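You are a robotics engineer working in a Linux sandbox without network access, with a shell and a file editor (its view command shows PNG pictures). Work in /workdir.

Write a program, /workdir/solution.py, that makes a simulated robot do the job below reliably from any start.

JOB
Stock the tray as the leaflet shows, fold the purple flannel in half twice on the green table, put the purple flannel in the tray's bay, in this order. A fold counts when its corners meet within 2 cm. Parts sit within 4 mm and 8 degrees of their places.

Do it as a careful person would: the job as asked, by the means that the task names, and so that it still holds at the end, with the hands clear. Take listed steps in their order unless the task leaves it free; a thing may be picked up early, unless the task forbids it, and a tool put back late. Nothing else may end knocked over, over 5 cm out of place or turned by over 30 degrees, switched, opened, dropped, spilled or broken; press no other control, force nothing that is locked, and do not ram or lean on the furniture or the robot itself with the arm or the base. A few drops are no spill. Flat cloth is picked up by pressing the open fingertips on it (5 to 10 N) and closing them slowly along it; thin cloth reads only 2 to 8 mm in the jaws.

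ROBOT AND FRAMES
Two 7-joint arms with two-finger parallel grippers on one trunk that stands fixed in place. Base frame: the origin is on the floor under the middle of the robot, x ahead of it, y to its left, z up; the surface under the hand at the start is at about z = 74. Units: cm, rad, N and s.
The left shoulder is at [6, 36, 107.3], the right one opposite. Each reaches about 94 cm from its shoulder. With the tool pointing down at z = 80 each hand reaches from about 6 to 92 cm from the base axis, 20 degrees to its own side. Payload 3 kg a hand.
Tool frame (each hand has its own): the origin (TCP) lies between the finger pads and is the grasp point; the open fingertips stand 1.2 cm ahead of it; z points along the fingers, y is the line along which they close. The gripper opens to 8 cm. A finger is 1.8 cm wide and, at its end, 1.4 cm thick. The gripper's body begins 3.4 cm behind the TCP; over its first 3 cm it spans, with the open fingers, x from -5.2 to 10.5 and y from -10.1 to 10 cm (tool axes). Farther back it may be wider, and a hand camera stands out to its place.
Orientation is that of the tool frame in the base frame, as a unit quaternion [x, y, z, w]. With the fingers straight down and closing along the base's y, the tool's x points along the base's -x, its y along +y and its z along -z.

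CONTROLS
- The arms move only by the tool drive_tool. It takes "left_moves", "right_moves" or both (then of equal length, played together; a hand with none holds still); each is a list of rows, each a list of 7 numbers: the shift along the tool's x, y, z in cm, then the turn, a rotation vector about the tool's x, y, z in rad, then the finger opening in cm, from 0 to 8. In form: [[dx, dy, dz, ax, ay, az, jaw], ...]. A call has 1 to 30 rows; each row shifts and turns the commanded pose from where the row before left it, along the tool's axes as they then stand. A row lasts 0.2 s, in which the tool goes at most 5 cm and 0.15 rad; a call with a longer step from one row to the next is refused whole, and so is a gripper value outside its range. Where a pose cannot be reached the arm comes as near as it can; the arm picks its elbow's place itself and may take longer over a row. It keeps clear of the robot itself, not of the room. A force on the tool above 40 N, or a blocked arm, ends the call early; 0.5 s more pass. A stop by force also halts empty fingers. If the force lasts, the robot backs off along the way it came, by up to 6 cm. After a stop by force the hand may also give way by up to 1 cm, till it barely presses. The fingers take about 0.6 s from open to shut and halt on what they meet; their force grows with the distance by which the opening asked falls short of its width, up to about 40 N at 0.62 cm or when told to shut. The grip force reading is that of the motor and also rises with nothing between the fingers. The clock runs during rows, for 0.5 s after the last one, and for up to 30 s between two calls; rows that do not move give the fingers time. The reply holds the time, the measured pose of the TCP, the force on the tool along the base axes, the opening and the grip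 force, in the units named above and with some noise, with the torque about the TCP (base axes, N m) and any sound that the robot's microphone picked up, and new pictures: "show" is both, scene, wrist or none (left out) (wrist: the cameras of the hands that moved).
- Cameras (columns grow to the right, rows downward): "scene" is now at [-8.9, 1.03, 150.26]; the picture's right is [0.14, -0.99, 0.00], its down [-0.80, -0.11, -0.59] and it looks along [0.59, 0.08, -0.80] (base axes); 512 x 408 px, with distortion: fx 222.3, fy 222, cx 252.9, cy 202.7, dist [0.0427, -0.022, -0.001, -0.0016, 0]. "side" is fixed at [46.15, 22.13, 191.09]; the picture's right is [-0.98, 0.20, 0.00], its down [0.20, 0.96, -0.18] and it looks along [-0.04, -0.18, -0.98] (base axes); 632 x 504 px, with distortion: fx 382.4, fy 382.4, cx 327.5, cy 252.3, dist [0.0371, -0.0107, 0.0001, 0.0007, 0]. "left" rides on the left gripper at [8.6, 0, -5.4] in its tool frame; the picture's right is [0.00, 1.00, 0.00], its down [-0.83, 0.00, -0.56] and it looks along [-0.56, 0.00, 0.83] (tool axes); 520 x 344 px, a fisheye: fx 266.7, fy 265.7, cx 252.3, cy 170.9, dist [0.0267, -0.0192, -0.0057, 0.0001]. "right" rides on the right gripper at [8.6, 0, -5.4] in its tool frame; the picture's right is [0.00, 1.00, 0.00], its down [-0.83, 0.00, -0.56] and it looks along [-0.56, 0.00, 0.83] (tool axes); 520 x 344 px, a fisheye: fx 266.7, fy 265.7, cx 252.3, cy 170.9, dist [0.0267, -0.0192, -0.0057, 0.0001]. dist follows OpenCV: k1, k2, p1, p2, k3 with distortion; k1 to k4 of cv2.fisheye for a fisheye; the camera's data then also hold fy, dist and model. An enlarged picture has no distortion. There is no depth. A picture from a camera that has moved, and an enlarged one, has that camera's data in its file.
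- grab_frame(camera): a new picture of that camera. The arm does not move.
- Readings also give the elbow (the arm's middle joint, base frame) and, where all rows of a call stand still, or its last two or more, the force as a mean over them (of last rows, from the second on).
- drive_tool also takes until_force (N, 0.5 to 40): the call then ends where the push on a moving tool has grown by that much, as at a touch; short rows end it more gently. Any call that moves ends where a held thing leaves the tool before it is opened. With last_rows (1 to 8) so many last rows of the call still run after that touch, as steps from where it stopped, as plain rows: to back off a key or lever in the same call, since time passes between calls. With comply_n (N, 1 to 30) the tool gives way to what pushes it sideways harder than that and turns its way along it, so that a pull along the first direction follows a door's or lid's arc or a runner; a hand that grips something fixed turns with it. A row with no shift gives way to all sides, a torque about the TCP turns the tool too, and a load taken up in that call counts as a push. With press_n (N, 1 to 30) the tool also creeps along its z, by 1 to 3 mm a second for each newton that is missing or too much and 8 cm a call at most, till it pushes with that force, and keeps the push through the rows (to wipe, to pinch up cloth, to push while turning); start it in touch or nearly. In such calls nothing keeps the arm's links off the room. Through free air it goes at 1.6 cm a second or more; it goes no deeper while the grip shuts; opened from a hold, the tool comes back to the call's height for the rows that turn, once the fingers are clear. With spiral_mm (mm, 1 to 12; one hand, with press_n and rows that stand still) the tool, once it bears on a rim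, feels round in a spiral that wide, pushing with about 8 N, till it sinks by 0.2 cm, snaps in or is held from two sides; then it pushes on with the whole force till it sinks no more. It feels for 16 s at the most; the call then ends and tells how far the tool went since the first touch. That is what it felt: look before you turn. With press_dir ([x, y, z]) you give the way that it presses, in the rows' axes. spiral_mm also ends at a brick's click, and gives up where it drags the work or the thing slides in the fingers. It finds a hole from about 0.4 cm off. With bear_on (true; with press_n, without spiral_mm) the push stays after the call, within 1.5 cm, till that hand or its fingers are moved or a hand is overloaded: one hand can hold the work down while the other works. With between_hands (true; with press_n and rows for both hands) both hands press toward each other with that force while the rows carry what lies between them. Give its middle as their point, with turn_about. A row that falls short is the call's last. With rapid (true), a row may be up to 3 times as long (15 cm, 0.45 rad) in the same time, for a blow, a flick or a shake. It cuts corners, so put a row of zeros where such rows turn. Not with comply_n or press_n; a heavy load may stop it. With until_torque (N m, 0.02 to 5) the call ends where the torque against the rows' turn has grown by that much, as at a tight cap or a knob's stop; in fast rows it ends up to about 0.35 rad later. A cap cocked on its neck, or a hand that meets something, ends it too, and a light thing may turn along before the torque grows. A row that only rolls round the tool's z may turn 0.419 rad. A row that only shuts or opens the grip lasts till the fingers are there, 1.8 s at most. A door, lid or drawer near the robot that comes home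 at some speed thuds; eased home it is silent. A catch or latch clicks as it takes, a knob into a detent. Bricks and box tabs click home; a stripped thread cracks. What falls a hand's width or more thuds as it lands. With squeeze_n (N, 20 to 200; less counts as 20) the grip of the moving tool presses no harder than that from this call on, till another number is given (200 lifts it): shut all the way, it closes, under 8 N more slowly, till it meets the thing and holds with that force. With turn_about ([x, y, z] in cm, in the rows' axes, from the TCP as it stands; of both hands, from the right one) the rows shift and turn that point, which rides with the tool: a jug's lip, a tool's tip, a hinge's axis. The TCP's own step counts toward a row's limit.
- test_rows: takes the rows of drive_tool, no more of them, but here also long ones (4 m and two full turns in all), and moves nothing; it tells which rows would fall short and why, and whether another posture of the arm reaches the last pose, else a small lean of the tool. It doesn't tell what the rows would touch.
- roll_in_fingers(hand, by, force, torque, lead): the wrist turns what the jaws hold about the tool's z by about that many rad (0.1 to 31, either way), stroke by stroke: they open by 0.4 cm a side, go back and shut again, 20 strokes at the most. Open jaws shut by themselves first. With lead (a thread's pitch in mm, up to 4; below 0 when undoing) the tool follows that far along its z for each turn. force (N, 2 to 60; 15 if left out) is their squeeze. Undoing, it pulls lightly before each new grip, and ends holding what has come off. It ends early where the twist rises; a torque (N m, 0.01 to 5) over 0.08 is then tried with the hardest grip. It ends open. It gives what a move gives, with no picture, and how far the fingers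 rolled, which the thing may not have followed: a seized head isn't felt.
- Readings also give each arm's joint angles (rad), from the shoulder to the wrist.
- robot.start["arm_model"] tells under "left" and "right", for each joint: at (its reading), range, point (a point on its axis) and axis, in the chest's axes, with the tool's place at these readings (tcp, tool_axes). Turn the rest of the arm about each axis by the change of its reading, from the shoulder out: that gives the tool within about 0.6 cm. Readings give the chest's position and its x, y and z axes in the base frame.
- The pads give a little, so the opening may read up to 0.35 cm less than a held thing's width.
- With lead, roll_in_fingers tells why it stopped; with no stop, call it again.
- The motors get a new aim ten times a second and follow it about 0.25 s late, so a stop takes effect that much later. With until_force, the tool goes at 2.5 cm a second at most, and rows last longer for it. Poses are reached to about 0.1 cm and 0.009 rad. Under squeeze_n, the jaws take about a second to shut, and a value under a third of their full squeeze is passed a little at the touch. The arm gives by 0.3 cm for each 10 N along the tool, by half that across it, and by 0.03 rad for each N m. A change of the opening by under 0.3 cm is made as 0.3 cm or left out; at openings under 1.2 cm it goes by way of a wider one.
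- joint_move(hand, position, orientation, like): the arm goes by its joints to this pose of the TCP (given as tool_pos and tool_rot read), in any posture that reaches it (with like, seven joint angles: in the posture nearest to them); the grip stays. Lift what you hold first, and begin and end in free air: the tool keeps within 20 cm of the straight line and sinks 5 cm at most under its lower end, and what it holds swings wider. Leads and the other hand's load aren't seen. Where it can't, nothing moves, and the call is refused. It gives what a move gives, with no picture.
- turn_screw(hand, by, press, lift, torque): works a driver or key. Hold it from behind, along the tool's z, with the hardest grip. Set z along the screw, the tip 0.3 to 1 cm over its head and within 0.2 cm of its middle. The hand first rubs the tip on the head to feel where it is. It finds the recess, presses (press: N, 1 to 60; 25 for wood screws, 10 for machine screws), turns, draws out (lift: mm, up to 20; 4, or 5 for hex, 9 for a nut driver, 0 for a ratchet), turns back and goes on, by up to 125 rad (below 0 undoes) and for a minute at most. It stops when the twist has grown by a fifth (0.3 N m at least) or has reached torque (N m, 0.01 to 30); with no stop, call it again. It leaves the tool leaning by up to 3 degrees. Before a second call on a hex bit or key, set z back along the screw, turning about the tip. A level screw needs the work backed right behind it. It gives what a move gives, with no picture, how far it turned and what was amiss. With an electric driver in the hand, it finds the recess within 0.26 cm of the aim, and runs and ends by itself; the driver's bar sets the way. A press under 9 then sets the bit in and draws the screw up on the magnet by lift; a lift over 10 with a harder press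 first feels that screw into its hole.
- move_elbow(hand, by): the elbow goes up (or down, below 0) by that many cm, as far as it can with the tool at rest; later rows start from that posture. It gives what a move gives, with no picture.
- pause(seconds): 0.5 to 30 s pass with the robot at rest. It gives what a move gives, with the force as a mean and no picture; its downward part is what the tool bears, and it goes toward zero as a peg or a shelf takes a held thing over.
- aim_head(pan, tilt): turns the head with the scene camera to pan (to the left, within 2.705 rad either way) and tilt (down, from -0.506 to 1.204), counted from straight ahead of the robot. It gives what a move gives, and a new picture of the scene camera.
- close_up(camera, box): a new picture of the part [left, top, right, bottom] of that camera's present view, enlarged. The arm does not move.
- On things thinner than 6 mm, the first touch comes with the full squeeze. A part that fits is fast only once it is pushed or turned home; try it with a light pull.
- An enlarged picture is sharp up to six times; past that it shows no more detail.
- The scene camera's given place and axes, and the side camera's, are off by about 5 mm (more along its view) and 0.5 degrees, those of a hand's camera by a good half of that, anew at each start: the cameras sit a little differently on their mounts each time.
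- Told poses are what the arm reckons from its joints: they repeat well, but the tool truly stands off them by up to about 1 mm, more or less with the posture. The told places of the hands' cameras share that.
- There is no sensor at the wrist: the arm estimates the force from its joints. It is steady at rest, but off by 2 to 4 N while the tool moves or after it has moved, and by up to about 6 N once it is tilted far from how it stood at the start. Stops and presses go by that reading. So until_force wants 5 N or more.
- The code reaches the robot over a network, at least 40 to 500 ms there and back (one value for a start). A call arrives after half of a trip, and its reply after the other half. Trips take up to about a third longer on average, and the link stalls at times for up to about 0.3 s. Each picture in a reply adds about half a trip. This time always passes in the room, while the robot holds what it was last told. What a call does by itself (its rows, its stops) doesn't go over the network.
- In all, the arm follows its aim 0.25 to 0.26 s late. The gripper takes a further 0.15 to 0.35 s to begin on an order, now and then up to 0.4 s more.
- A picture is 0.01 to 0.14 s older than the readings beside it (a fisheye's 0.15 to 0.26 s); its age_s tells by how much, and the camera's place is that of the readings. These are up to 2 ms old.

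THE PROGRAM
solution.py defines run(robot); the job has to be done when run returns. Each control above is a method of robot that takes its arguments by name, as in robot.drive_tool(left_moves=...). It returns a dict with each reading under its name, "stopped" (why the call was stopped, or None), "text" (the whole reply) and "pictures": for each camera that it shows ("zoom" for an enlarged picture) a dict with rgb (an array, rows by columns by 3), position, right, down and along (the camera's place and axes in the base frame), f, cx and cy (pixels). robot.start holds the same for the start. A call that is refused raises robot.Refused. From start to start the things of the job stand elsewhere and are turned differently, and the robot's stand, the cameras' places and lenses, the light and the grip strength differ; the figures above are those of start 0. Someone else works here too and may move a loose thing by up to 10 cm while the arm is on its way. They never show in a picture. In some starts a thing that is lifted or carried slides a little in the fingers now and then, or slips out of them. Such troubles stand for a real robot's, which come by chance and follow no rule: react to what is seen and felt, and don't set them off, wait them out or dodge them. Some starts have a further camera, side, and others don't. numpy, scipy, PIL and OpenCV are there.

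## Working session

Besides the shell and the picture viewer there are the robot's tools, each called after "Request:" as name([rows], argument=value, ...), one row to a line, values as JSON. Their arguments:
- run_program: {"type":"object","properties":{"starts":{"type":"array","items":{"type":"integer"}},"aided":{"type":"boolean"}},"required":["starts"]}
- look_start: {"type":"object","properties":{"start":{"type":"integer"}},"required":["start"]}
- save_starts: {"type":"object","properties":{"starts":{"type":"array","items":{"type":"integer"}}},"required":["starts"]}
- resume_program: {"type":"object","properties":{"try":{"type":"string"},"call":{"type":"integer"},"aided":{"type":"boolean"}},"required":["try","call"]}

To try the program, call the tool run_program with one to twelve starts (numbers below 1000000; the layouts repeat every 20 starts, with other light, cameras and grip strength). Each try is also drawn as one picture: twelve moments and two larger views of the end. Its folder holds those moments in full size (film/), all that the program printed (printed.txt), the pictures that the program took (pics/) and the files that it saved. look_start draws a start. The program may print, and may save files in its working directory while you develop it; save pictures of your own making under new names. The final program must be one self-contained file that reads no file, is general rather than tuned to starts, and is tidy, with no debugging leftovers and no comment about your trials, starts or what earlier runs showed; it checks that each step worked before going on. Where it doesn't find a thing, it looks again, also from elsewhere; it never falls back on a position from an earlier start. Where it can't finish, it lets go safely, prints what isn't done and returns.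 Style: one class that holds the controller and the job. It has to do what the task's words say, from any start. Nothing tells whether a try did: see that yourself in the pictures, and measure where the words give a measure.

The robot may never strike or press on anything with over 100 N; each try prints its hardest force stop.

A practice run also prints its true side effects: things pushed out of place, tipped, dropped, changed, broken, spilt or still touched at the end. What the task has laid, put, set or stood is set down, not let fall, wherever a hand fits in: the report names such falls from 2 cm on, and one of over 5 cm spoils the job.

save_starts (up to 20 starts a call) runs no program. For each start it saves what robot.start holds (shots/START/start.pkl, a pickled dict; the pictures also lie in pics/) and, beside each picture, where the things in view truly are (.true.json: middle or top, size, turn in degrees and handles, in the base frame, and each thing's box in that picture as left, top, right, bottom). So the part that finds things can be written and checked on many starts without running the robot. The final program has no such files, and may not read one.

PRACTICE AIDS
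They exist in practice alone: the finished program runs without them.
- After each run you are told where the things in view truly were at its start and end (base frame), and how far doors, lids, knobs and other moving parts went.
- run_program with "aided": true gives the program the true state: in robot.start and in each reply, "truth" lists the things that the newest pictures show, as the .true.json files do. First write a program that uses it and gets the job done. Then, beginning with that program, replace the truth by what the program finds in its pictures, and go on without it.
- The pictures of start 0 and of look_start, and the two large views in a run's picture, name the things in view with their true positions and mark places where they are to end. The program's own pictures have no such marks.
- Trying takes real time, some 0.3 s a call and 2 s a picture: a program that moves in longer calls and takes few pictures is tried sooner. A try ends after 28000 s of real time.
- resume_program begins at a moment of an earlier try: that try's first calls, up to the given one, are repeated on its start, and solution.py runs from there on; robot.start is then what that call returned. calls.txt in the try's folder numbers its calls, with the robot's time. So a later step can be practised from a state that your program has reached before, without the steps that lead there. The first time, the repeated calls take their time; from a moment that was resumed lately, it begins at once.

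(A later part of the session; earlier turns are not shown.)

```bash
cd /workdir; ls; ls runs | tail -15; wc -l src/*.py
```

```text
base.py
build.py
cam.py
cv.py
dv.py
e1.py
e10.py
e11.py
e12.py
e2.py
e3.py
e4.py
e5.py
e6.py
e7.py
e8.py
e9.py
ed.py
fitlib.py
g1.py
g2.py
g3.py
g4.py
g5.py
ga.py
gb.py
gc.py
gd.py
ge.py
ge2.py
gf.py
gg.py
gh.py
gi.py
gj.py
gk.py
gl.py
gs.py
gv.py
ik.py
lab.pkl
lab_bands.pkl
lab_cases.pkl
m.py
m_car.py
m_cloth.py
m_cre.py
m_exp.py
m_lay.py
m_sq.py
m_str.py
m_top.py
m_var.py
m_wal.py
mk.py
mont.py
p1.py
p10.py
p11.py
p2.py
p3.py
p4.py
p5.py
p6.py
p7.py
p8.py
p9.py
pics
runs
shots
solution.py
src
src_bak1
src_bak2
src_bak3
src_bak4
src_bak5
src_bak6
src_bak7
src_bak8
start0
summ.py
t1.py
t10.py
t11.py
t12.py
t13.py
t14.py
t15.py
t16.py
t17.py
t18.py
t19.py
t2.py
t20.py
t21.py
t22.py
t23.py
t24.py
t25.py
t26.py
t27.py
t28.py
t29.py
t3.py
t30.py
t31.py
t32.py
t33.py
t34.py
t35.py
t36.py
t37.py
t4.py
t5.py
t6.py
t7.py
t8.py
t9.py
tt.py
v
041_start139
041_start140
041_start141
042_start142
042_start143
042_start144
042_start145
042_start146
042_start147
042_start148
042_start149
042_start150
042_start151
042_start152
042_start153
   118 src/a2_cloth.py
   580 src/a_vision.py
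   108 src/b_plan.py
   756 src/c_job.py
   420 src/d_cloth.py
    35 src/e_main.py
    57 src/z_debug.py
  2074 total
```

```bash
cd /workdir; cat src/c_job.py
```

```text
# ---------------------------------------------------------------- the controller and the job

class WelcomeTrayJob:
    """Moves both arms, keeps track of what the cameras have shown, and does the job step by step."""

    def __init__(self, robot):
        self.robot = robot
        self.reading = robot.start
        self.jaw = dict.fromkeys(SHOULDERS, 8.0)
        self.mounts = {camera: np.zeros(6) for camera in ('scene', 'left', 'right')}
        self.scene = self.tray = self.leaflet = self.order = None
        self.parts = {}
        self.votes = {}
        self.not_at = {name: [] for name in SHAPES}
        self.tries = dict.fromkeys(SHAPES, 0)
        self.stocked = set()
        self.spare_spots = []
        self.front = self.right = self.flannel = None
        self.dragged = SimpleNamespace(tip=np.zeros(2), inward=np.zeros(2))
        self.area = self.idle = self.doubts = self.carries = 0
        self.laid = self.brought = False
        self.random = np.random.default_rng(0)
        self.folds = 0
        self.fold_yaw = 0

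    # ------------------------------------------------------------ moving

    def tool(self, hand):
        X = pose(self.reading[hand + '_tool_pos'])
        X[:3, :3] = Rotation.from_quat(self.reading[hand + '_tool_rot']).as_matrix()
        return X

    def gap(self, hand):
        return self.reading[hand + '_finger_gap']

    def rows(self, paths, step, turn=8.2):
        """Rows for paths given as {hand: [(pose, opening), ...]}, all of one length; notes the last openings."""
        now = {hand: self.tool(hand) for hand in paths}
        rows = {hand: [] for hand in paths}
        for stage in zip(*paths.values()):
            ways = [apart(now[hand], X) for hand, (X, _) in zip(paths, stage)]
            count = int(max(max(far / step, angle / turn) for far, angle in ways)) + 1
            for hand, (X, opening) in zip(paths, stage):
                self.jaw[hand] = opening = float(np.clip(opening, 0, 8))
                shift = now[hand][:3, :3].T @ (X[:3, 3] - now[hand][:3, 3]) / count
                spin = Rotation.from_matrix(now[hand][:3, :3].T @ X[:3, :3]).as_rotvec() / count
                rows[hand] += [[*Rotation.from_rotvec(-i * spin).apply(shift), *spin, opening] for i in range(count)]
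                now[hand] = X
        return {hand: np.array(rows[hand]).tolist() for hand in rows}

    def drive(self, paths, step=4.5, rest=1, **options):
        """Plays the paths; tells whether all hands got to their ends without a stop."""
        rows = self.rows(paths, step)
        way = max(apart(self.tool(hand), path[-1][0])[0] for hand, path in paths.items())
        for hand in paths:
            rows[hand] += [[0.0] * 6 + [self.jaw[hand]]] * rest
        for first in range(0, len(rows[hand]), 30):
            self.reading = self.robot.drive_tool(
                **{hand + '_moves': rows[hand][first:first + 30] for hand in rows}, **options)
            if self.reading['stopped']:
                if 'as was asked' not in self.reading['stopped']: log('  STOP', self.reading['stopped'][:110])  #DBG
                return False
        misses = np.array([apart(self.tool(hand), path[-1][0]) for hand, path in paths.items()])
        if not (misses < (0.6 + 0.02 * way, 4)).all(): log('  SHORT', misses.ravel(), [p[-1][0][:3, 3] for p in paths.values()])  #DBG
        return bool((misses < (0.6 + 0.02 * way, 4)).all())

    def move(self, hand, poses, opening=None, **options):
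        opening = self.jaw[hand] if opening is None else opening
        return self.drive({hand: [(X, opening) for X in poses]}, **options)

    def grip(self, hand, opening):
        self.jaw[hand] = opening
        self.reading = self.robot.drive_tool(**{hand + '_moves': [[0.0] * 6 + [opening]] * 2})

    def way_to(self, hand, end):
        """A route on which the hand passes over all the things."""
        start = self.tool(hand)
        body = corners_of(hand_boxes(np.eye(4), 8))
        height = OVER_PARTS - min((body @ X[2, :3]).min() for X in route(hand, start, end, 0))
        for extra in (0, 5, 10, 15, 20):
            poses = route(hand, start, end, height + extra)
            if self.leaflet is None or min(box_distance(box, apply(self.leaflet, LEAFLET_SKIN)).min()
                                           for X in poses[:-1] for box in hand_boxes(X, 8)[-3:]) > 1:
                break
        return poses

    def travel(self, hand, end, opening=None):
        poses = self.way_to(hand, end)
        opening = self.jaw[hand] if opening is None else opening
        if self.drive({hand: [(poses[0], self.jaw[hand])] + [(X, opening) for X in poses[1:]]}, rest=2):
            return True
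        if self.reading['stopped']:
            return False
        self.untangle(hand, poses[-2])
        return self.move(hand, [end], opening, rest=2)

    def carry(self, shape, held, end):
        """Brings the part in the left hand to the end pose, a little above whatever lies under its way."""
        obstacles, poses = self.obstacles(), route('left', self.tool('left'), end @ inv(held), 0)
        floor = TABLE + 2 if len(self.parts) == len(SHAPES) - 1 else OVER_PARTS
        heights = []
        for X in poses[:-1]:
            boxes = hand_boxes(X, self.gap('left')) + [(X @ held, shape.low, shape.high)]
            near = np.vstack([obstacles[norm(obstacles[:, :2] - X[:2, 3], axis=1) < 26], (0, 0, 0)])
            lifts = floor - corners_of(boxes)[:, 2].min() + np.arange(14)
            heights.append(X[2, 3] + next((lift for lift in lifts if min(
                box_distance(box, near - lift * UP).min() for box in boxes) > 1.6), lifts[-1]))
        heights = np.maximum(maximum_filter1d(heights, 3), [self.tool('left')[2, 3]] + [0] * (len(heights) - 1))
        over = [raised(X, z - X[2, 3]) for X, z in zip(poses, heights)]
        if not self.move('left', over + poses[-1:], step=3.5, rest=2) and not self.reading['stopped']:
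            self.move('left', [raised(self.tool('left'), 15)])
            self.untangle('left', raised(poses[-1], 15))
            self.move('left', poses[-1:], rest=2)

    def untangle(self, hand, X):
        """Goes by the joints to a pose in free air that the rows didn't reach, with the elbow up."""
        side = np.sign(SHOULDERS[hand][1])
        azimuth, roll = np.radians([heading(X[:3, 3] - SHOULDERS[hand]), wrist_roll(hand, X)])
        like = [-side * azimuth, 0.3, 0, 2, 0, 1.2, side * roll]
        log('  untangle', hand, self.reading[hand + '_joint angles'], np.round(like, 2))  #DBG
        try:
            self.reading = self.robot.joint_move(hand=hand, position=X[:3, 3].tolist(), like=list(map(float, like)),
                                                 orientation=Rotation.from_matrix(X[:3, :3]).as_quat().tolist())
        except self.robot.Refused:
            import traceback; log('  REFUSED', traceback.format_exc()[-200:])  #DBG
            pass

    def raise_elbow(self, hand):
        """Brings the elbow, which drifts aside over many moves, back over the arm."""
        if abs(self.reading[hand + '_joint angles'][2]) > 0.5:
            before = self.reading[hand + '_joint angles'], self.reading[hand + '_elbow']  #DBG
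            self.reading = self.robot.move_elbow(hand=hand, by=30)
            log('  elbow', hand, *before, self.reading[hand + '_joint angles'], self.reading[hand + '_elbow'])  #DBG
        if abs(self.reading[hand + '_joint angles'][2]) > 0.8:
            self.untangle(hand, self.tool(hand))

    def park(self, *hands):
        for hand in hands or SHOULDERS:
            if apart(self.tool(hand), PARKED[hand])[0] > 2:
                self.travel(hand, PARKED[hand], 8)

    # ------------------------------------------------------------ looking

    def view_of(self, camera, picture):
        boxes = [box for hand in SHOULDERS
                 for box in hand_boxes(self.tool(hand), self.gap(hand))[:7 if hand == camera else None]]
        if self.leaflet is not None:
            boxes.append((self.leaflet @ FACE, (-1.5, -FACE_HALF - 2, -2), (6, FACE_HALF + 2, FACE_HEIGHT + 1.5)))
        return make_view(picture, self.mounts[camera], boxes)

    def look(self, camera):
        reply = self.robot.grab_frame(camera=camera)
        note(self, reply)  #DBG
        return self.view_of(camera, reply['pictures'][camera])

    def look_closer(self, camera, view, points):
        """An enlarged picture of the part of the camera's present view that holds the points."""
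        pixels = project(view, points)
        size = np.array(view.rgb.shape[1::-1])
        half = np.clip((np.ptp(pixels, axis=0) / size).max() / 2, 0.09, 0.5) * size
        centre = np.clip((pixels.min(0) + pixels.max(0)) / 2, half, size - half)
        reply = self.robot.close_up(camera=camera, box=[int(edge) for edge in (*(centre - half), *(centre + half))])
        return self.view_of(camera, reply['pictures']['zoom'])

    def viewpoint(self, target, yaw, distance, pitch=0, above=0):
        """The pose from which a hand's camera has the target at that distance and angle above its axis."""
        X = hand_pose((0, 0, 0), yaw, pitch * bearing(yaw))
        across, ahead = distance * bearing(124 - above)
        return pose(target - apply(X, EYE + (across, 0, ahead))) @ X

    def look_down(self, hand, target, distance, turn=0, above=0):
        """Views the target as steeply as the hand's reach allows."""
        yaw = heading(target - SHOULDERS[hand]) + turn
        poses = [self.viewpoint(target, yaw, distance, pitch, above) for pitch in (-22, -12, 0, 12)]
        self.travel(hand, max(poses, key=lambda X: min(reach_margin(hand, X), 1.5)), 8)
        return self.look(hand)

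    def obstacles(self, *but):
        """Points all over the things on the table."""
        return np.vstack([apply(self.leaflet, LEAFLET_SKIN), apply(self.tray, TRAY_SKIN)]
                         + [apply(X, SHAPES[name].skin) for name, X in self.parts.items() if name not in but])

    def part_boxes(self, but=None):
        """What may hide the given part or, without one, the tray."""
        boxes = [(X, SHAPES[name].low, SHAPES[name].high) for name, X in self.parts.items() if name != but]
        return boxes + [(self.tray, *block) for block in TRAY_BLOCKS if but]

    def ground(self, name, xy):
        """The height of what a part with its middle over xy rests on."""
        x, y, _ = apply(inv(self.tray), at(xy, 0))
        if abs(x) > 11 or abs(y) > 18:
            return TABLE
        if name == 'soap' and 'dish' in self.parts and norm(xy[:2] - self.parts['dish'][:2, 3]) < 1.5:
            return self.parts['dish'][2, 3] + 0.5
        sockets = HOLES if name in BOTTLES else [TUMBLER_HOLE] if name == 'tumbler' else [RECESS]
        if y < 3 or norm(np.array(sockets) - (x, y), axis=1).min() < 0.6:
            return TABLE + FLOOR
        return TABLE + (1.4 if x < 0 and y < 12.4 else DECK)

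    def survey(self):
        """Finds the tray, the leaflet and the parts with the head's camera, turning it until they show."""
        self.park()
        for pan, tilt in ((0.1, 0.88), (0.35, 0.8), (-0.2, 0.8), (0.1, 0.65)):
            self.reading = self.robot.aim_head(pan=pan, tilt=tilt)
            self.scene = self.look('scene')
            tray = find_tray(self.scene)
            if self.order is None:
                self.leaflet = None
                self.scene = self.view_of('scene', self.scene.picture)
                leaflet = find_leaflet(self.scene)
                if leaflet is not None:
                    rim = apply(leaflet, FACE_CORNERS * (1, 1.1, 1.05))
                    self.order = read_leaflet(self.look_closer('scene', self.scene, rim), leaflet)
                    self.leaflet = leaflet
                    self.scene = self.view_of('scene', self.scene.picture)
            if tray is not None and self.order is not None:
                if self.tray is None or apart(tray, self.tray)[0] > 1.5:
                    self.move_tray(tray)
                return
        raise LookupError('the tray or the leaflet was not found')

    def survey_parts(self):
        """Looks over the whole table in enlarged pictures for the parts that aren't in their places yet."""
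        self.survey()
        centres = [self.tray[:3, 3] + (-8, y, 0) for y in (27, -5, -37)]
        views = [self.look_closer('scene', self.scene, centre + grid((-19, 16), (-19, 19), [0]).reshape(-1, 3))
                 for centre in centres]
        for name in set(SHAPES) - self.stocked:
            found = [self.match(view, name, xy) for view, centre in zip(views, centres)
                     for xy in colour_spots(view, name, centre, (34, 28))
                     if self.on_table(xy) and all(norm(xy - other) > 3 for other in self.not_at[name])]
            merit, X = max(found, key=lambda match: match[0] - 0.15 * (match[1][2, 3] > TABLE + 0.3), default=(0, None))
            self.parts.pop(name, None)
            self.votes.pop(name, None)
            if merit > 0.5:
                self.parts[name] = X
                log('survey', name, '%.2f' % merit, err(name, X))  #DBG
        around = np.vstack([disc(radius, TABLE) for radius in (1.5, 4)])
        spots = apply(self.tray, at(grid((-19, -10, 0), np.arange(-37, 38, 9.0)).reshape(-1, 2), 0))
        self.spare_spots = sorted((spot for spot in spots if share(self.scene, 'table', around + at(spot, 0)).mean() > 0.8),
                                  key=lambda spot: abs(heading(spot - SHOULDERS['left']) + 10))

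    def on_table(self, xy):
        """Whether the table or the tray shows on nearly all sides of the place."""
        around = at(xy, 0) + np.stack([disc(radius, TABLE) for radius in (2.5, 4, 5.5, 7)])
        ground = sum(share(self.scene, colour, around) for colour in ('table', 'wood', 'flannel'))
        return (ground.max(0) > 0.5).mean() > 0.55

    def match(self, view, name, xy):
        """The merit and the pose of the part if it stands, lies or leans near xy."""
        close = view.picture.get('model') == 'fisheye'
        boxes, z = self.part_boxes(name) if close else (), self.ground(name, xy)
        merit, X = match_part(view, name, xy, z, False, boxes)
        if merit < 0.78 and name != 'dish':
            fallen = match_part(view, name, xy, z, True, boxes)
            if fallen[0] > merit + (0.15 if name == 'soap' else 0.05):
                merit, X = fallen
        if close and 0.4 < merit < 0.88 and not SHAPES[name].round and self.touches_tray(name, X):
            perched = match_part(view, name, xy, TABLE + WALL, False, boxes)
            merit, X = perched if perched[0] > max(merit + 0.05, 0.8) else (merit, X)
        if close and 0.4 < merit < 0.85 and self.touches_tray(name, X):
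            low = min(self.ground(name, xy + 2.5 * bearing(way)) for way in range(0, 360, 90))
            leaning = match_leaning(view, name, X, low, boxes)
            if leaning[0] > max(merit + 0.07, 0.75) and tilt_of(leaning[1]) > UPRIGHT + 2:
                return leaning
< truncated lines 268-487 >
...'left'] - place), place[2])
            before, plan = self.parts[name], self.plan(name, aside)
            if plan is not None:
                log('  plan', 'cost %.1f pitch %d' % (plan.cost, plan.grasp.pitch), 'yaw %.0f' % yaw_and_lean(before @ plan.grasp.pose)[0], 'spot %s tilt %.0f' % (plan.spot[:3, 3], tilt_of(plan.spot)) if plan.spot is not None else 'place yaw %.0f' % yaw_and_lean(self.release_pose(name, plan.turn) @ plan.grasp.pose)[0])  #DBG
                self.travel('left', hand_at(before, plan.grasp) @ HOVER, plan.grasp.opening)
                view = self.look('left')
            elif turns:
                log('  no plan')  #DBG
                view = self.look_down('left', apply(before, SHAPES[name].middle), 26, turns.pop())
            else:
                return None
            if not self.sight(name, view):
                self.not_at[name] = self.not_at[name][-1:] + [apply(self.parts.pop(name), SHAPES[name].middle)[:2]]
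                continue
            self.sight_neighbours(name, view)
            if (plan is not None and plan.spot is None and attempt in (1, 2) and name in self.votes
                    and 7 < label_turn(self.votes[name])[1] < 25):
                self.look_at_label(name, plan.grasp)
            elif plan is not None and (plan.spot is None or attempt > 0):
                X = hand_at(self.parts[name], plan.grasp)
                far, angle = apart(self.tool('left'), X @ HOVER)
                if (far < 1.5 and angle < 15 and (plan.spot is not None or tilt_of(self.parts[name]) < UPRIGHT)
                        and self.strain('left', X, plan.grasp.opening, self.obstacles(name)) < np.inf):
                    return plan
        return None

    def look_at_label(self, name, grasp):
        """Looks from further round the bottle, where an edge of the label shows."""
        poses = [self.parts[name] @ pose(turn=(0, 0, turn)) @ grasp.pose @ HOVER for turn in (-35, 35)]
        self.travel('left', max(poses, key=lambda X: reach_margin('left', X)))
        self.sight(name, self.look('left'))

    def holds(self, grasp):
        return abs(self.gap('left') - grasp.width) < min(0.4, 0.65 * grasp.width)

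    def pick(self, name, plan):
        """Lowers the open hand round the part, sees that it rests as planned, and shuts the jaws."""
        grasp, before = plan.grasp, self.parts[name]
        X = hand_at(before, grasp)
        self.move('left', [X @ pose((0, 0, -5.5))], rest=0)
        if self.move('left', [X], step=1, until_force=9):
            view = self.look('left')
            merit, found = self.in_hand(name, view, inv(X) @ before)
            turn = doubt = 0
            if merit > 0.45 and name in self.votes and plan.spot is None:
                self.votes[name] /= 2
                place = at((self.tool('left') @ found)[:2, 3], before[2, 3])
                self.parts[name] = self.turn_by_label(name, view, pose(place))
                turn, doubt = heading((inv(before) @ self.parts[name])[:2, 0]), label_turn(self.votes[name])[1]
                log('  label turn %.0f doubt %.0f' % (turn, doubt), err(name, self.parts[name]))  #DBG
            if merit > 0.45 and (abs(turn) < 18 and doubt < 12 or self.tries[name] > 2) or self.tries[name] > 3:
                self.grip('left', 0)
                log('  grip', self.gap('left'), self.reading['left_grip_force'])  #DBG
                if self.holds(grasp):
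                    plan.held = inv(grasp.pose) @ pose(turn=(0, 0, turn))
                    return True
                self.grip('left', grasp.opening)
        self.move('left', [X @ HOVER])
        return False

    def in_hand(self, name, view, held):
        """How the part sits between the fingers, as a pose in the tool's frame, and the merit of that find."""
        shape, tool = SHAPES[name], self.tool('left')
        lines, boxes = part_lines(shape, name in self.votes), self.part_boxes(name)
        poses = [tool @ pose((0, 0, slid), (0, pitch, 0)) @ held for pitch in span(20, 4) for slid in (0, 1.2, 2.4)]
        shifts = grid(span(0.9, 0.15), [0], span(0.6, 0.15)).reshape(-1, 3) @ tool[:3, :3].T
        merit, X = search(view, lines, poses, shifts, name, shape.middle, boxes)
        fits = []
        for start in (held, inv(tool) @ X):
            def place(x):
                return tool @ pose(x[:3], x[3:]) @ start

            spread = 0.2, 0.1, 0.3, 0.3, 2, 4 if shape.round else 0.5
            x, support = fit_edges([view], lines, place, spread, (6, 4, 3, 2), boxes)
            fits.append((support, inv(tool) @ place(x)))
        support, found = fits[1] if fits[1][0] > fits[0][0] + 0.08 else fits[0]
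        log('  held %.2f %.2f %.2f' % (merit, fits[0][0], fits[1][0]), 'dev', dev(found, held), err(name, tool @ found)); dump(self, view, name, tool @ found)  #DBG
        return (merit + support) / 2, found

    def seat(self, name, plan):
        """The pose at which the part is let go, and how deep that lies under the rim that it has to pass."""
        if plan.spot is not None:
            return plan.spot, 0
        return self.release_pose(name, plan.turn), {'soap': 0, 'dish': 0.8}.get(name, DECK - FLOOR)

    def line_up(self, name, plan):
        """Carries the part over its seat and looks at both; tells whether it is still held."""
        shape = SHAPES[name]
        for _ in range(3):
            seat, depth = self.seat(name, plan)
            end = raised(seat, depth + 3)
            if apart(self.tool('left') @ plan.held, end)[0] > 3:
                self.carry(shape, plan.held, end)
            else:
                self.move('left', [end @ inv(plan.held)], rest=2)
            if not self.holds(plan.grasp):
                log('  LOST', self.gap('left'))  #DBG
                return False
            view = self.look('left')
            merit, found = self.in_hand(name, view, plan.held)
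            plan.held = found if merit > 0.5 else plan.held
            load = [(self.tool('left') @ plan.held, shape.low, shape.high)]
            if plan.spot is None and not self.sight_tray(view, load):
                self.move('left', [raised(self.tool('left'), 12)], rest=2)
                self.sight_tray(self.look('left'))
            if apart(self.tool('left') @ plan.held, raised(self.seat(name, plan)[0], depth + 3))[0] < 2:
                break
        return True

    def set_down(self, name, plan):
        """Lowers the part until it bears, a little aside where it meets a rim; tells whether it got to its seat."""
        self.parts.pop(name, None)
        for nudge in NUDGES:
            if not (self.line_up(name, plan) if nudge == (0, 0) else self.holds(plan.grasp)):
                return False
            seat, depth = self.seat(name, plan)
            X = seat @ inv(plan.held)
            X = pose(X[:3, :3] @ at(nudge, 0) * (1, 1, 0)) @ X
            dished = name == 'soap' and plan.spot is None
            if apart(self.tool('left'), X)[0] > depth + 6:
                break
            self.move('left', [raised(X, depth + 0.7)], step=2, until_force=12)
            self.move('left', [raised(X, 0 if dished else -0.35 if depth else -0.8)], step=0.25, until_force=6)
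            above = self.tool('left')[2, 3] - X[2, 3]
            log('  down', nudge, 'above %.2f' % above, self.reading['left_ft_force'])  #DBG
            if above < 0.4 or depth == 0 and (self.reading['stopped'] or above < 1.2):
                self.parts[name] = self.goal(name) if dished else seat
                return self.holds(plan.grasp)
            self.move('left', [raised(self.tool('left'), 0.8)], step=1, rest=2)
        self.move('left', [raised(self.tool('left'), 5)], step=2, rest=2)
        return False

    def lower(self, hand):
        """Lowers the hand where it is until what it holds bears."""
        X = self.tool(hand)
        self.move(hand, [raised(X, TABLE + 2 - X[2, 3])], step=1, until_force=6)

    def let_go(self, width):
        self.grip('left', min(width + 1.1, 8))
        self.move('left', [self.tool('left') @ HOVER], step=2.5, rest=2)

    def slide(self, X, shift):
        """Presses the left hand's shut fingertips on what lies just under X and slides it by the level shift."""
        if self.travel('left', X @ HOVER, 0) and self.move('left', [X], step=1.5, until_force=8):
            self.move('left', [self.tool('left')], rest=10, press_n=6)
            log('  slide', shift, 'down %.2f' % (X[2, 3] - self.tool('left')[2, 3]), self.reading['left_ft_force'])  #DBG
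            self.move('left', [pose(at(shift, 0)) @ self.tool('left')], step=0.1 + norm(shift) / 10, rest=2, press_n=6)
        self.move('left', [self.tool('left') @ HOVER], step=2.5, rest=2)

    def centre_soap(self):
        """Slides the soap, which has some play in the dish, to the dish's middle."""
        for _ in range(3):
            shift = self.goal('soap')[:3, 3] - self.parts['soap'][:3, 3]
            if not 0.2 < norm(shift) < 1:
                return
            self.slide(pose(-shift) @ self.goal('soap') @ pose((0, 0.9, 4.2), (SOAP_LEAN, 0, 0))
                       @ hand_pose((0, 0, 0), 0), shift[:2])
            view = self.look_down('left', self.parts['soap'][:3, 3], 22)
            self.sight_tray(view)
            self.sight('soap', view)

    def in_place(self, name, label=True):
        """Whether the part, as last seen, sits in its place. From above, a label's turn shows only roughly."""
        offset = inv(self.goal(name)) @ self.parts[name]
        turn, doubt = wrap(heading(offset[:, 0]), 0, 180) * (not SHAPES[name].round), 0
        if label and name in self.votes:
            turn, doubt = heading(offset[:, 0]), label_turn(self.votes[name])[1]
        log('  check', offset[:3, 3], 'turn %.1f doubt %.0f' % (turn, doubt))  #DBG
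        return (norm(offset[:3, 3]) < (0.7 if name == 'soap' else 0.4) and (abs(turn) < 8 + doubt or doubt > 14)
                and tilt_of(offset) < UPRIGHT)

    def stock_part(self, name, aside=None):
        """One try at bringing the part to its place, or at least nearer to it."""
        self.tries[name] += 1
        if self.tries[name] > 2:
            self.sight_tray(self.look_down('left', self.tray[:3, 3], 32))
        plan = self.approach(name, aside)
        if plan is None and aside is None and name in self.parts and self.tries[name] > 1 and (
                self.tries[name] % 4 and self.draw_clear(name) or self.make_room(name)):
            plan = self.approach(name, aside)
        if plan is None or not self.pick(name, plan):
            return False
        origin = self.parts[name]
        down = self.set_down(name, plan)
        if not down and self.holds(plan.grasp):
            spare = self.spare_pose(name, plan.grasp)[1] if plan.spot is None else None
            for plan.spot in [origin] if spare is None else [spare, origin]:
                down = down or self.holds(plan.grasp) and self.set_down(name, plan)
        if not down and self.holds(plan.grasp):
            self.lower('left')
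        self.let_go(plan.grasp.width)
        self.votes.pop(name, None)
        if name in self.parts and (name == 'soap' or abs(plan.grasp.pitch) > 60):
            view = self.look_down('left', self.parts[name][:3, 3], 22)
        else:
            view = self.look('left')
        if name in self.parts and plan.spot is None:
            self.sight_tray(view)
        if not self.sight(name, view):
            self.parts.pop(name, None)
            return False
        if name == 'soap':
            self.centre_soap()
        return self.in_place(name)

    def draw_clear(self, name):
        """Rolls or slides a part that lies too close to the tray for any grasp away from it; tells whether it did."""
        X, shape, obstacles = self.parts[name], SHAPES[name], self.obstacles(name)
        if shape.round and tilt_of(X) < 45 or not self.touches_tray(name, X, 2.5):
            return False
        middle, skin = apply(X, shape.middle)[:2], apply(X, shape.skin)
        offsets = middle - obstacles[:, :2]
        way = unit((offsets / (norm(offsets, axis=1, keepdims=True) + 2) ** 4).sum(0))
        shift, top = way * (1.8 if shape.round else 3.5), at(middle - 0.3 * way, skin[:, 2].max() + 1.1)
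        poses = [hand_pose(top, heading(way) + turn, -lean * way) for lean in (0, 12, 24) for turn in (0, 180, 90, -90)]
        for Y in poses:
            if all(self.strain('left', pose(at(shift * part, 0)) @ Y, 0, obstacles, 0.1) < np.inf for part in (0, 1)):
                self.slide(Y, shift)
                return True
        return False

    def make_room(self, name):
        """Sets aside the fewest parts that keep the hand from this one; tells whether there were any."""
        place = self.parts[name][:3, 3]
        near = [other for other, X in self.parts.items() if other != name and norm(X[:3, 3] - place) < 19]
        near.sort(key=lambda other: other in self.stocked)
        for blockers in (group for count in range(4) for group in itertools.combinations(near, count)):
            if self.picks(name, *blockers):
                for other in blockers:
                    log('  aside', other)  #DBG
                    self.stocked.discard(other)
                    self.stock_part(other, place)
                return bool(blockers)
        return False

    def set_up(self):
        """Finds the things and learns how the head's and the left hand's camera sit."""
        stations = ((-55, 22, 0), (0, 30, -15), (0, 18, 0), (55, 22, 0))
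        for target in ((0, 11, DECK), (-3, 6, DECK)):
            self.survey()
            if self.calibrate_hand('left', target, stations):
                break
        self.park()
        self.calibrate_head()
        self.survey_parts()

    def stock_tray(self):
        """Takes the leaflet's steps in their order, with several tries for each part."""
        while True:
            steps = [[name for name in step if name not in self.stocked and self.tries[name] < TRIES]
                     for step in (self.order, ['tumbler'], ['dish'], ['soap'] * ('dish' in self.stocked))]
            if not any(steps):
                return
            name = min(next(step for step in steps if step), key=self.tries.get)
            log(name, 't', self.reading['t'])  #DBG
            if self.stock_part(name):
                self.stocked.add(name)
                self.parts[name] = self.goal(name)

    def check_tray(self):
        """Looks at the stocked parts once more; one that two views show out of its place no longer counts."""
        doubted = set(self.stocked)
        for turn in (0, -45):
            if doubted:
                view = self.look_down('left', apply(self.tray, (0, 11, DECK)), 27, turn)
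                self.sight_tray(view)
                doubted = {name for name in doubted if not (self.sight(name, view) and self.in_place(name, False))}
        self.votes = {}
        self.stocked -= doubted
        self.parts.update({name: self.goal(name) for name in self.stocked})
```

```bash
cd /workdir; sed -n 262,492p src/c_job.py
```

```text
            merit, X = perched if perched[0] > max(merit + 0.05, 0.8) else (merit, X)
        if close and 0.4 < merit < 0.85 and self.touches_tray(name, X):
            low = min(self.ground(name, xy + 2.5 * bearing(way)) for way in range(0, 360, 90))
            leaning = match_leaning(view, name, X, low, boxes)
            if leaning[0] > max(merit + 0.07, 0.75) and tilt_of(leaning[1]) > UPRIGHT + 2:
                return leaning
        return merit, X

    def touches_tray(self, name, X, within=1.0):
        """Whether the part is at a wall of the tray or on its deck."""
        skin = apply(inv(self.tray) @ X, SHAPES[name].skin)
        return norm(skin[:, None, :2] - TRAY_SKIN[:, :2], axis=-1).min() < within

    def sight(self, name, view):
        """Finds the part in a hand's view, where it was or else nearby, and notes its pose."""
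        shape, before = SHAPES[name], self.parts.get(name)
        near = view.eye if before is None else apply(before, shape.middle)
        merit, X = (0, None) if before is None else fit_part(view, name, before, self.part_boxes(name))
        seated = merit > 0.65 and apart(X, self.goal(name))[0] < 0.6
        if before is not None and (merit < 0.85 or UPRIGHT < tilt_of(X) < 80) and not seated:
            merit, X = max((merit, X), self.match(view, name, near[:2]), key=lambda match: match[0])
        if merit < 0.72 and not seated:
            for xy in filter(self.on_table, colour_spots(view, name, near, (24, 24))):
                merit, X = max((merit, X), self.match(view, name, xy), key=lambda match: match[0])
        if merit < 0.55:
            log('  not seen', name, '%.2f' % merit); dump(self, view, name, X)  #DBG
            return False
        if before is None or norm(apply(X, shape.middle) - near) > 1:
            self.votes.pop(name, None)
        if tilt_of(X) < UPRIGHT and name in BOTTLES:
            X = self.turn_by_label(name, view, standing(X[:2, 3], 0, X[2, 3]))
        elif tilt_of(X) < UPRIGHT and before is not None:
            turn = heading(before[:, 0]) - heading(X[:, 0])
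            X = X @ pose(turn=(0, 0, turn if shape.round else 180 * round(turn / 180)))
        self.parts[name] = X
        log('  sight', name, '%.2f' % merit, err(name, X)); dump(self, view, name, X)  #DBG
        return True

    def turn_by_label(self, name, view, X):
        boxes = self.part_boxes(name)
        self.votes[name] = self.votes.get(name, 0) + label_votes(view, X, boxes)
        turn, doubt = label_turn(self.votes[name])
        X = X @ pose(turn=(0, 0, turn))
        if doubt < 12:
            X = fit_flat([view], part_lines(BOTTLE, True), X, (4, 3, 2), (0.2, 0.2, 1.5), boxes)[0]
        return X

    def sight_neighbours(self, name, view):
        """Finds anew the loose parts that stand close to the given one, or that have been moved there."""
        place = self.parts[name][:3, 3]
        for other in sorted(set(self.parts) - self.stocked - {name}):
            X, shape = self.parts[other], SHAPES[other]
            spots = [(0.78, xy) for xy in colour_spots(view, other, place, (13, 13))[:1]
                     if 3.5 < norm(xy - apply(X, shape.middle)[:2]) < 14]
            if (tilt_of(X) < UPRIGHT and norm(X[:3, 3] - place) < 12
                    and in_sight(view, apply(X, shape.skin), self.part_boxes(other)).mean() > 0.6):
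                spots.append((0.72, X[:2, 3]))
            for least, xy in spots:
                merit, found = self.match(view, other, xy)
                if merit > least and tilt_of(found) < UPRIGHT:
                    if apart(X, found)[0] > 1: log('  MOVED', other, '%.2f' % merit, err(other, found))  #DBG
                    self.parts[other] = found

    def sight_tray(self, view, boxes=()):
        """Fits the tray anew in a hand's view; the parts in it go along."""
        boxes = self.part_boxes() + list(boxes)
        X, support = fit_flat([view], tray_lines, self.tray, (7, 4, 3, 2), (0.3, 0.3, 1), boxes)
        for turns, shifts in ((span(4, 1), level_shifts(2, 0.15)), (span(20, 2), level_shifts(11, 0.4))):
            if support < 0.8:
                poses = [self.tray @ pose(turn=(0, 0, turn)) for turn in turns]
                start = search(view, tray_lines, poses, shifts, 'wood', (0, 0, DECK), boxes)[1]
                found = fit_flat([view], tray_lines, start, (7, 4, 3, 2), boxes=boxes)
                X, support = found if found[1] > support + 0.1 else (X, support)
        log('  tray %.2f' % support, err('tray', X)); dump(self, view, 'tray', X)  #DBG
        if support > 0.63:
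            self.move_tray(X)
        return support > 0.63

    def move_tray(self, X):
        for name in self.stocked & set(self.parts):
            self.parts[name] = X @ inv(self.tray) @ self.parts[name]
        self.tray = X

    def calibrate(self, camera, views, free_tray):
        """Fits how the camera truly sits on its mount, from views of the tray."""
        mount, tray = self.mounts[camera], self.tray
        before = mount.copy()

        def place(x):
            mount[:] = before + x[:6]
            return tray @ pose(at(x[6:], 0), (0, 0, x[8])) if free_tray else tray

        spread = ([0.5] * 6 if camera == 'scene' else [0.3] * 6) + [1, 1, 2] * free_tray
        x, support = fit_edges(views, tray_lines, place, spread, (9, 6, 4, 3, 2, 2), self.part_boxes())
        self.tray = place(x if support > 0.55 else 0 * x)
        for view in views:
            view.eye = camera_frame(view)[0]
        log('calibrate', camera, mount, '%.2f' % support, err('tray', self.tray))  #DBG
        return support > 0.55

    def calibrate_hand(self, hand, target, stations):
        """Views the tray from the stations (yaw, distance, pitch) that the hand can get to."""
        views = []
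        for station in stations:
            X = self.viewpoint(apply(self.tray, target), *station)
            if self.strain(hand, X, 8, self.obstacles(), 2) < np.inf and self.travel(hand, X, 8):
                views.append(self.look(hand))
                if hand == 'left' and len(views) == 1:
                    self.tray = search(views[0], tray_lines, [self.tray @ pose(turn=(0, 0, turn))
                                                              for turn in span(6, 1)], level_shifts(5, 0.25))[1]
        return len(views) > 1 and self.calibrate(hand, views, hand == 'left')

    def calibrate_head(self):
        """Brings the head's camera into line with where the left hand has seen the tray."""
        view = self.look_closer('scene', self.look('scene'), apply(self.tray, TRAY_SKIN * 1.3))
        seen = search(view, tray_lines, [self.tray], level_shifts(4, 0.15))[1]
        right, down = project(view, seen[:3, 3]) - project(view, self.tray[:3, 3])
        self.mounts['scene'][3:5] += np.degrees((-down, right)) / view.picture['f']
        self.calibrate('scene', [view], False)

    # ------------------------------------------------------------ stocking the tray

    def strain(self, hand, X, opening, obstacles, least=0.2):
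        """A cost for bringing the hand to X along its fingers: infinite if it doesn't fit or can't reach."""
        reach = min(reach_margin(hand, X), reach_margin(hand, X @ HOVER))
        boxes = hand_boxes(X, opening)
        if reach < 0 or corners_of(boxes)[:, 2].min() < TABLE + 0.1:
            return np.inf
        near = obstacles[norm(obstacles - X[:3, 3], axis=1) < 28]
        near = np.vstack([near + back * X[:3, 2] for back in (0, 2.5, 5, 7.5)] + [[(0, 0, 0)]])
        room = np.array([box_distance(box, near).min() for box in boxes])
        if room.min() < least:
            return np.inf
        return 1 / room[:6].min() + 0.3 / room[6:].min() + 1 / (reach + 1)

    def goal(self, name):
        """Where the leaflet wants the part; the bottles' labels face the tray's front."""
        if name in BOTTLES:
            return self.tray @ standing(HOLES[self.order.index(name)], 180, FLOOR)
        if name == 'tumbler':
            return self.tray @ standing(TUMBLER_HOLE, 0, FLOOR)
        return self.tray @ standing(RECESS, 0, FLOOR + 0.5 * (name == 'soap'))

    def release_pose(self, name, turn):
        """The part's pose when the jaws open. The hand leans away from the bottles to get the soap low enough."""
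        if name == 'soap':
            return self.goal(name) @ pose((0.12, 0.1, 0.42), (SOAP_LEAN, 0, 0)) @ pose(turn=(0, 0, turn))
        return self.goal(name) @ pose(turn=(0, 0, turn))

    def picks(self, name, *without):
        """The grasps that the left hand can make of the part as it rests now, as (cost, grasp), cheapest first."""
        X, obstacles, picks = self.parts[name], self.obstacles(name, *without), []
        skin, others = apply(X, SHAPES[name].skin[::5]), self.part_boxes(name)[:len(self.parts) - 1]
        for grasp in GRASPS[name]:
            if (tilt_of(X @ grasp.pose) > 140 and (grasp.width > 1 or tilt_of(X) < UPRIGHT)
                    and (abs((X @ grasp.pose)[2, 1]) < 0.09 or not SHAPES[name].round or tilt_of(X) < 45)):
                Y = hand_at(X, grasp)
                cost = self.strain('left', Y, grasp.opening, obstacles) + abs(grasp.pitch) / 60
                cost += 10 * abs((X @ grasp.pose)[2, 1]) + abs(wrist_roll('left', Y) + 20) / 400
                cost += 2 * (grasp.opening < grasp.width + 1) + 5 * hidden(apply(Y, EYE), skin, others).mean()
                picks.append((cost + min(apart(self.tool('left'), Y)[1], 30) / 150, grasp))
        return sorted((pick for pick in picks if pick[0] < np.inf), key=lambda pick: pick[0])

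    def plan(self, name, aside):
        """A grasp that takes the part to its place or else to a spare spot, where it can be gripped anew.

        aside is None, or the place that the part only has to be taken away from.
        """
        picks, options = self.picks(name), []
        finals = [pick for pick in picks if pick[1].final and aside is None and tilt_of(self.parts[name]) < UPRIGHT]
        turns = range(0, 360, 30) if name == 'tumbler' else (0,) if name in BOTTLES else (0, 180)
        obstacles = self.obstacles(name)
        for (cost, grasp), turn in itertools.product(finals[:4 if name == 'tumbler' else None], turns):
            end = self.release_pose(name, turn) @ grasp.pose
            yaw = abs(yaw_and_lean(inv(self.tray) @ end)[0])
            # A label that is seen from a little to the side shows one of its edges sharply.
            off = abs(yaw - 35) + 50 * (yaw < 20) if name in BOTTLES else yaw if name == 'tumbler' else 0
            if off < 90:
                cost += self.strain('left', end, grasp.width + 1, obstacles, 0.1) + off / 50
                options.append(SimpleNamespace(cost=cost, grasp=grasp, turn=turn, spot=None))
        if all(option.cost == np.inf for option in options):
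            for cost, grasp in picks[:8]:
                cost_there, spot = self.spare_pose(name, grasp, aside)
                options.append(SimpleNamespace(cost=cost + cost_there, grasp=grasp, turn=None, spot=spot))
        return min((option for option in options if option.cost < np.inf), key=lambda option: option.cost, default=None)

    def spare_pose(self, name, grasp, aside=None):
        """The cost and the pose for standing the part on a free spot or, failing that, for laying it there."""
        shape, obstacles, options = SHAPES[name], self.obstacles(name), [(np.inf, None)]
        attitudes = [(0, np.eye(4))]
        if shape.round:
            attitudes.append((20, resting_poses(shape, (0, 0), 0, True)[0]))
        elif name == 'soap':
            attitudes += [(2, pose((0, 0, 0.9), (lean, 0, 0))) for lean in (-35, 35)]
        spots = [(0, apply(self.tray, at(BAY, FLOOR)))] + [(1, spot) for spot in self.spare_spots]
        spots = [(off_bay, spot) for off_bay, spot in spots if norm(obstacles[:, :2] - spot[:2], axis=1).min() > 7
                 and (aside is None or norm(spot - aside) > 17)]
        for (off_bay, spot), (price, attitude), yaw in itertools.product(spots[:6], attitudes, range(0, 360, 30)):
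            X, way = standing(spot, yaw, spot[2]) @ attitude, heading(spot - SHOULDERS['left'])
            if tilt_of(X) > 80:
                cost = 5 * (not off_bay) + abs(wrap(heading(-X[:2, 2]) - way)) / 45
            else:
                cost = off_bay + abs(wrap(yaw_and_lean(X @ grasp.pose)[0] - way)) / 90
            cost += max(abs(wrist_roll('left', X @ grasp.pose) - MID_ROLL['left']) - 100, 0) / 3
            if price + cost < options[-1][0] and tilt_of(X @ grasp.pose) > 95:
                cost += price + self.strain('left', X @ grasp.pose, grasp.width + 1.5, obstacles, 0.5)
                options += [(cost, X)] * int(cost < options[-1][0])
        return options[-1]

    def search_for(self, name):
        """Looks for a missing part with the head, then with the left hand from above the table."""
        self.survey_parts()
        for x, y in itertools.product((-16, 4), (28, 6, -16, -38)):
            if name not in self.parts:
                self.sight(name, self.look_down('left', self.tray[:3, 3] + (x, y, 0), 34))
        return name in self.parts

    def approach(self, name, aside):
        """Hovers over the part and looks until its pose holds still; returns the plan for it."""
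        turns = [-50, 0]
        for attempt in range(8):
            if name not in self.parts and not self.search_for(name):
                return None
            if name in BOTTLES and name not in self.votes and tilt_of(self.parts[name]) < UPRIGHT:
                place = self.parts[name][:3, 3]
                self.parts[name] = standing(place, heading(SHOULDERS['left'] - place), place[2])
            before, plan = self.parts[name], self.plan(name, aside)
            if plan is not None:
                log('  plan', 'cost %.1f pitch %d' % (plan.cost, plan.grasp.pitch), 'yaw %.0f' % yaw_and_lean(before @ plan.grasp.pose)[0], 'spot %s tilt %.0f' % (plan.spot[:3, 3], tilt_of(plan.spot)) if plan.spot is not None else 'place yaw %.0f' % yaw_and_lean(self.release_pose(name, plan.turn) @ plan.grasp.pose)[0])  #DBG
                self.travel('left', hand_at(before, plan.grasp) @ HOVER, plan.grasp.opening)
                view = self.look('left')
```

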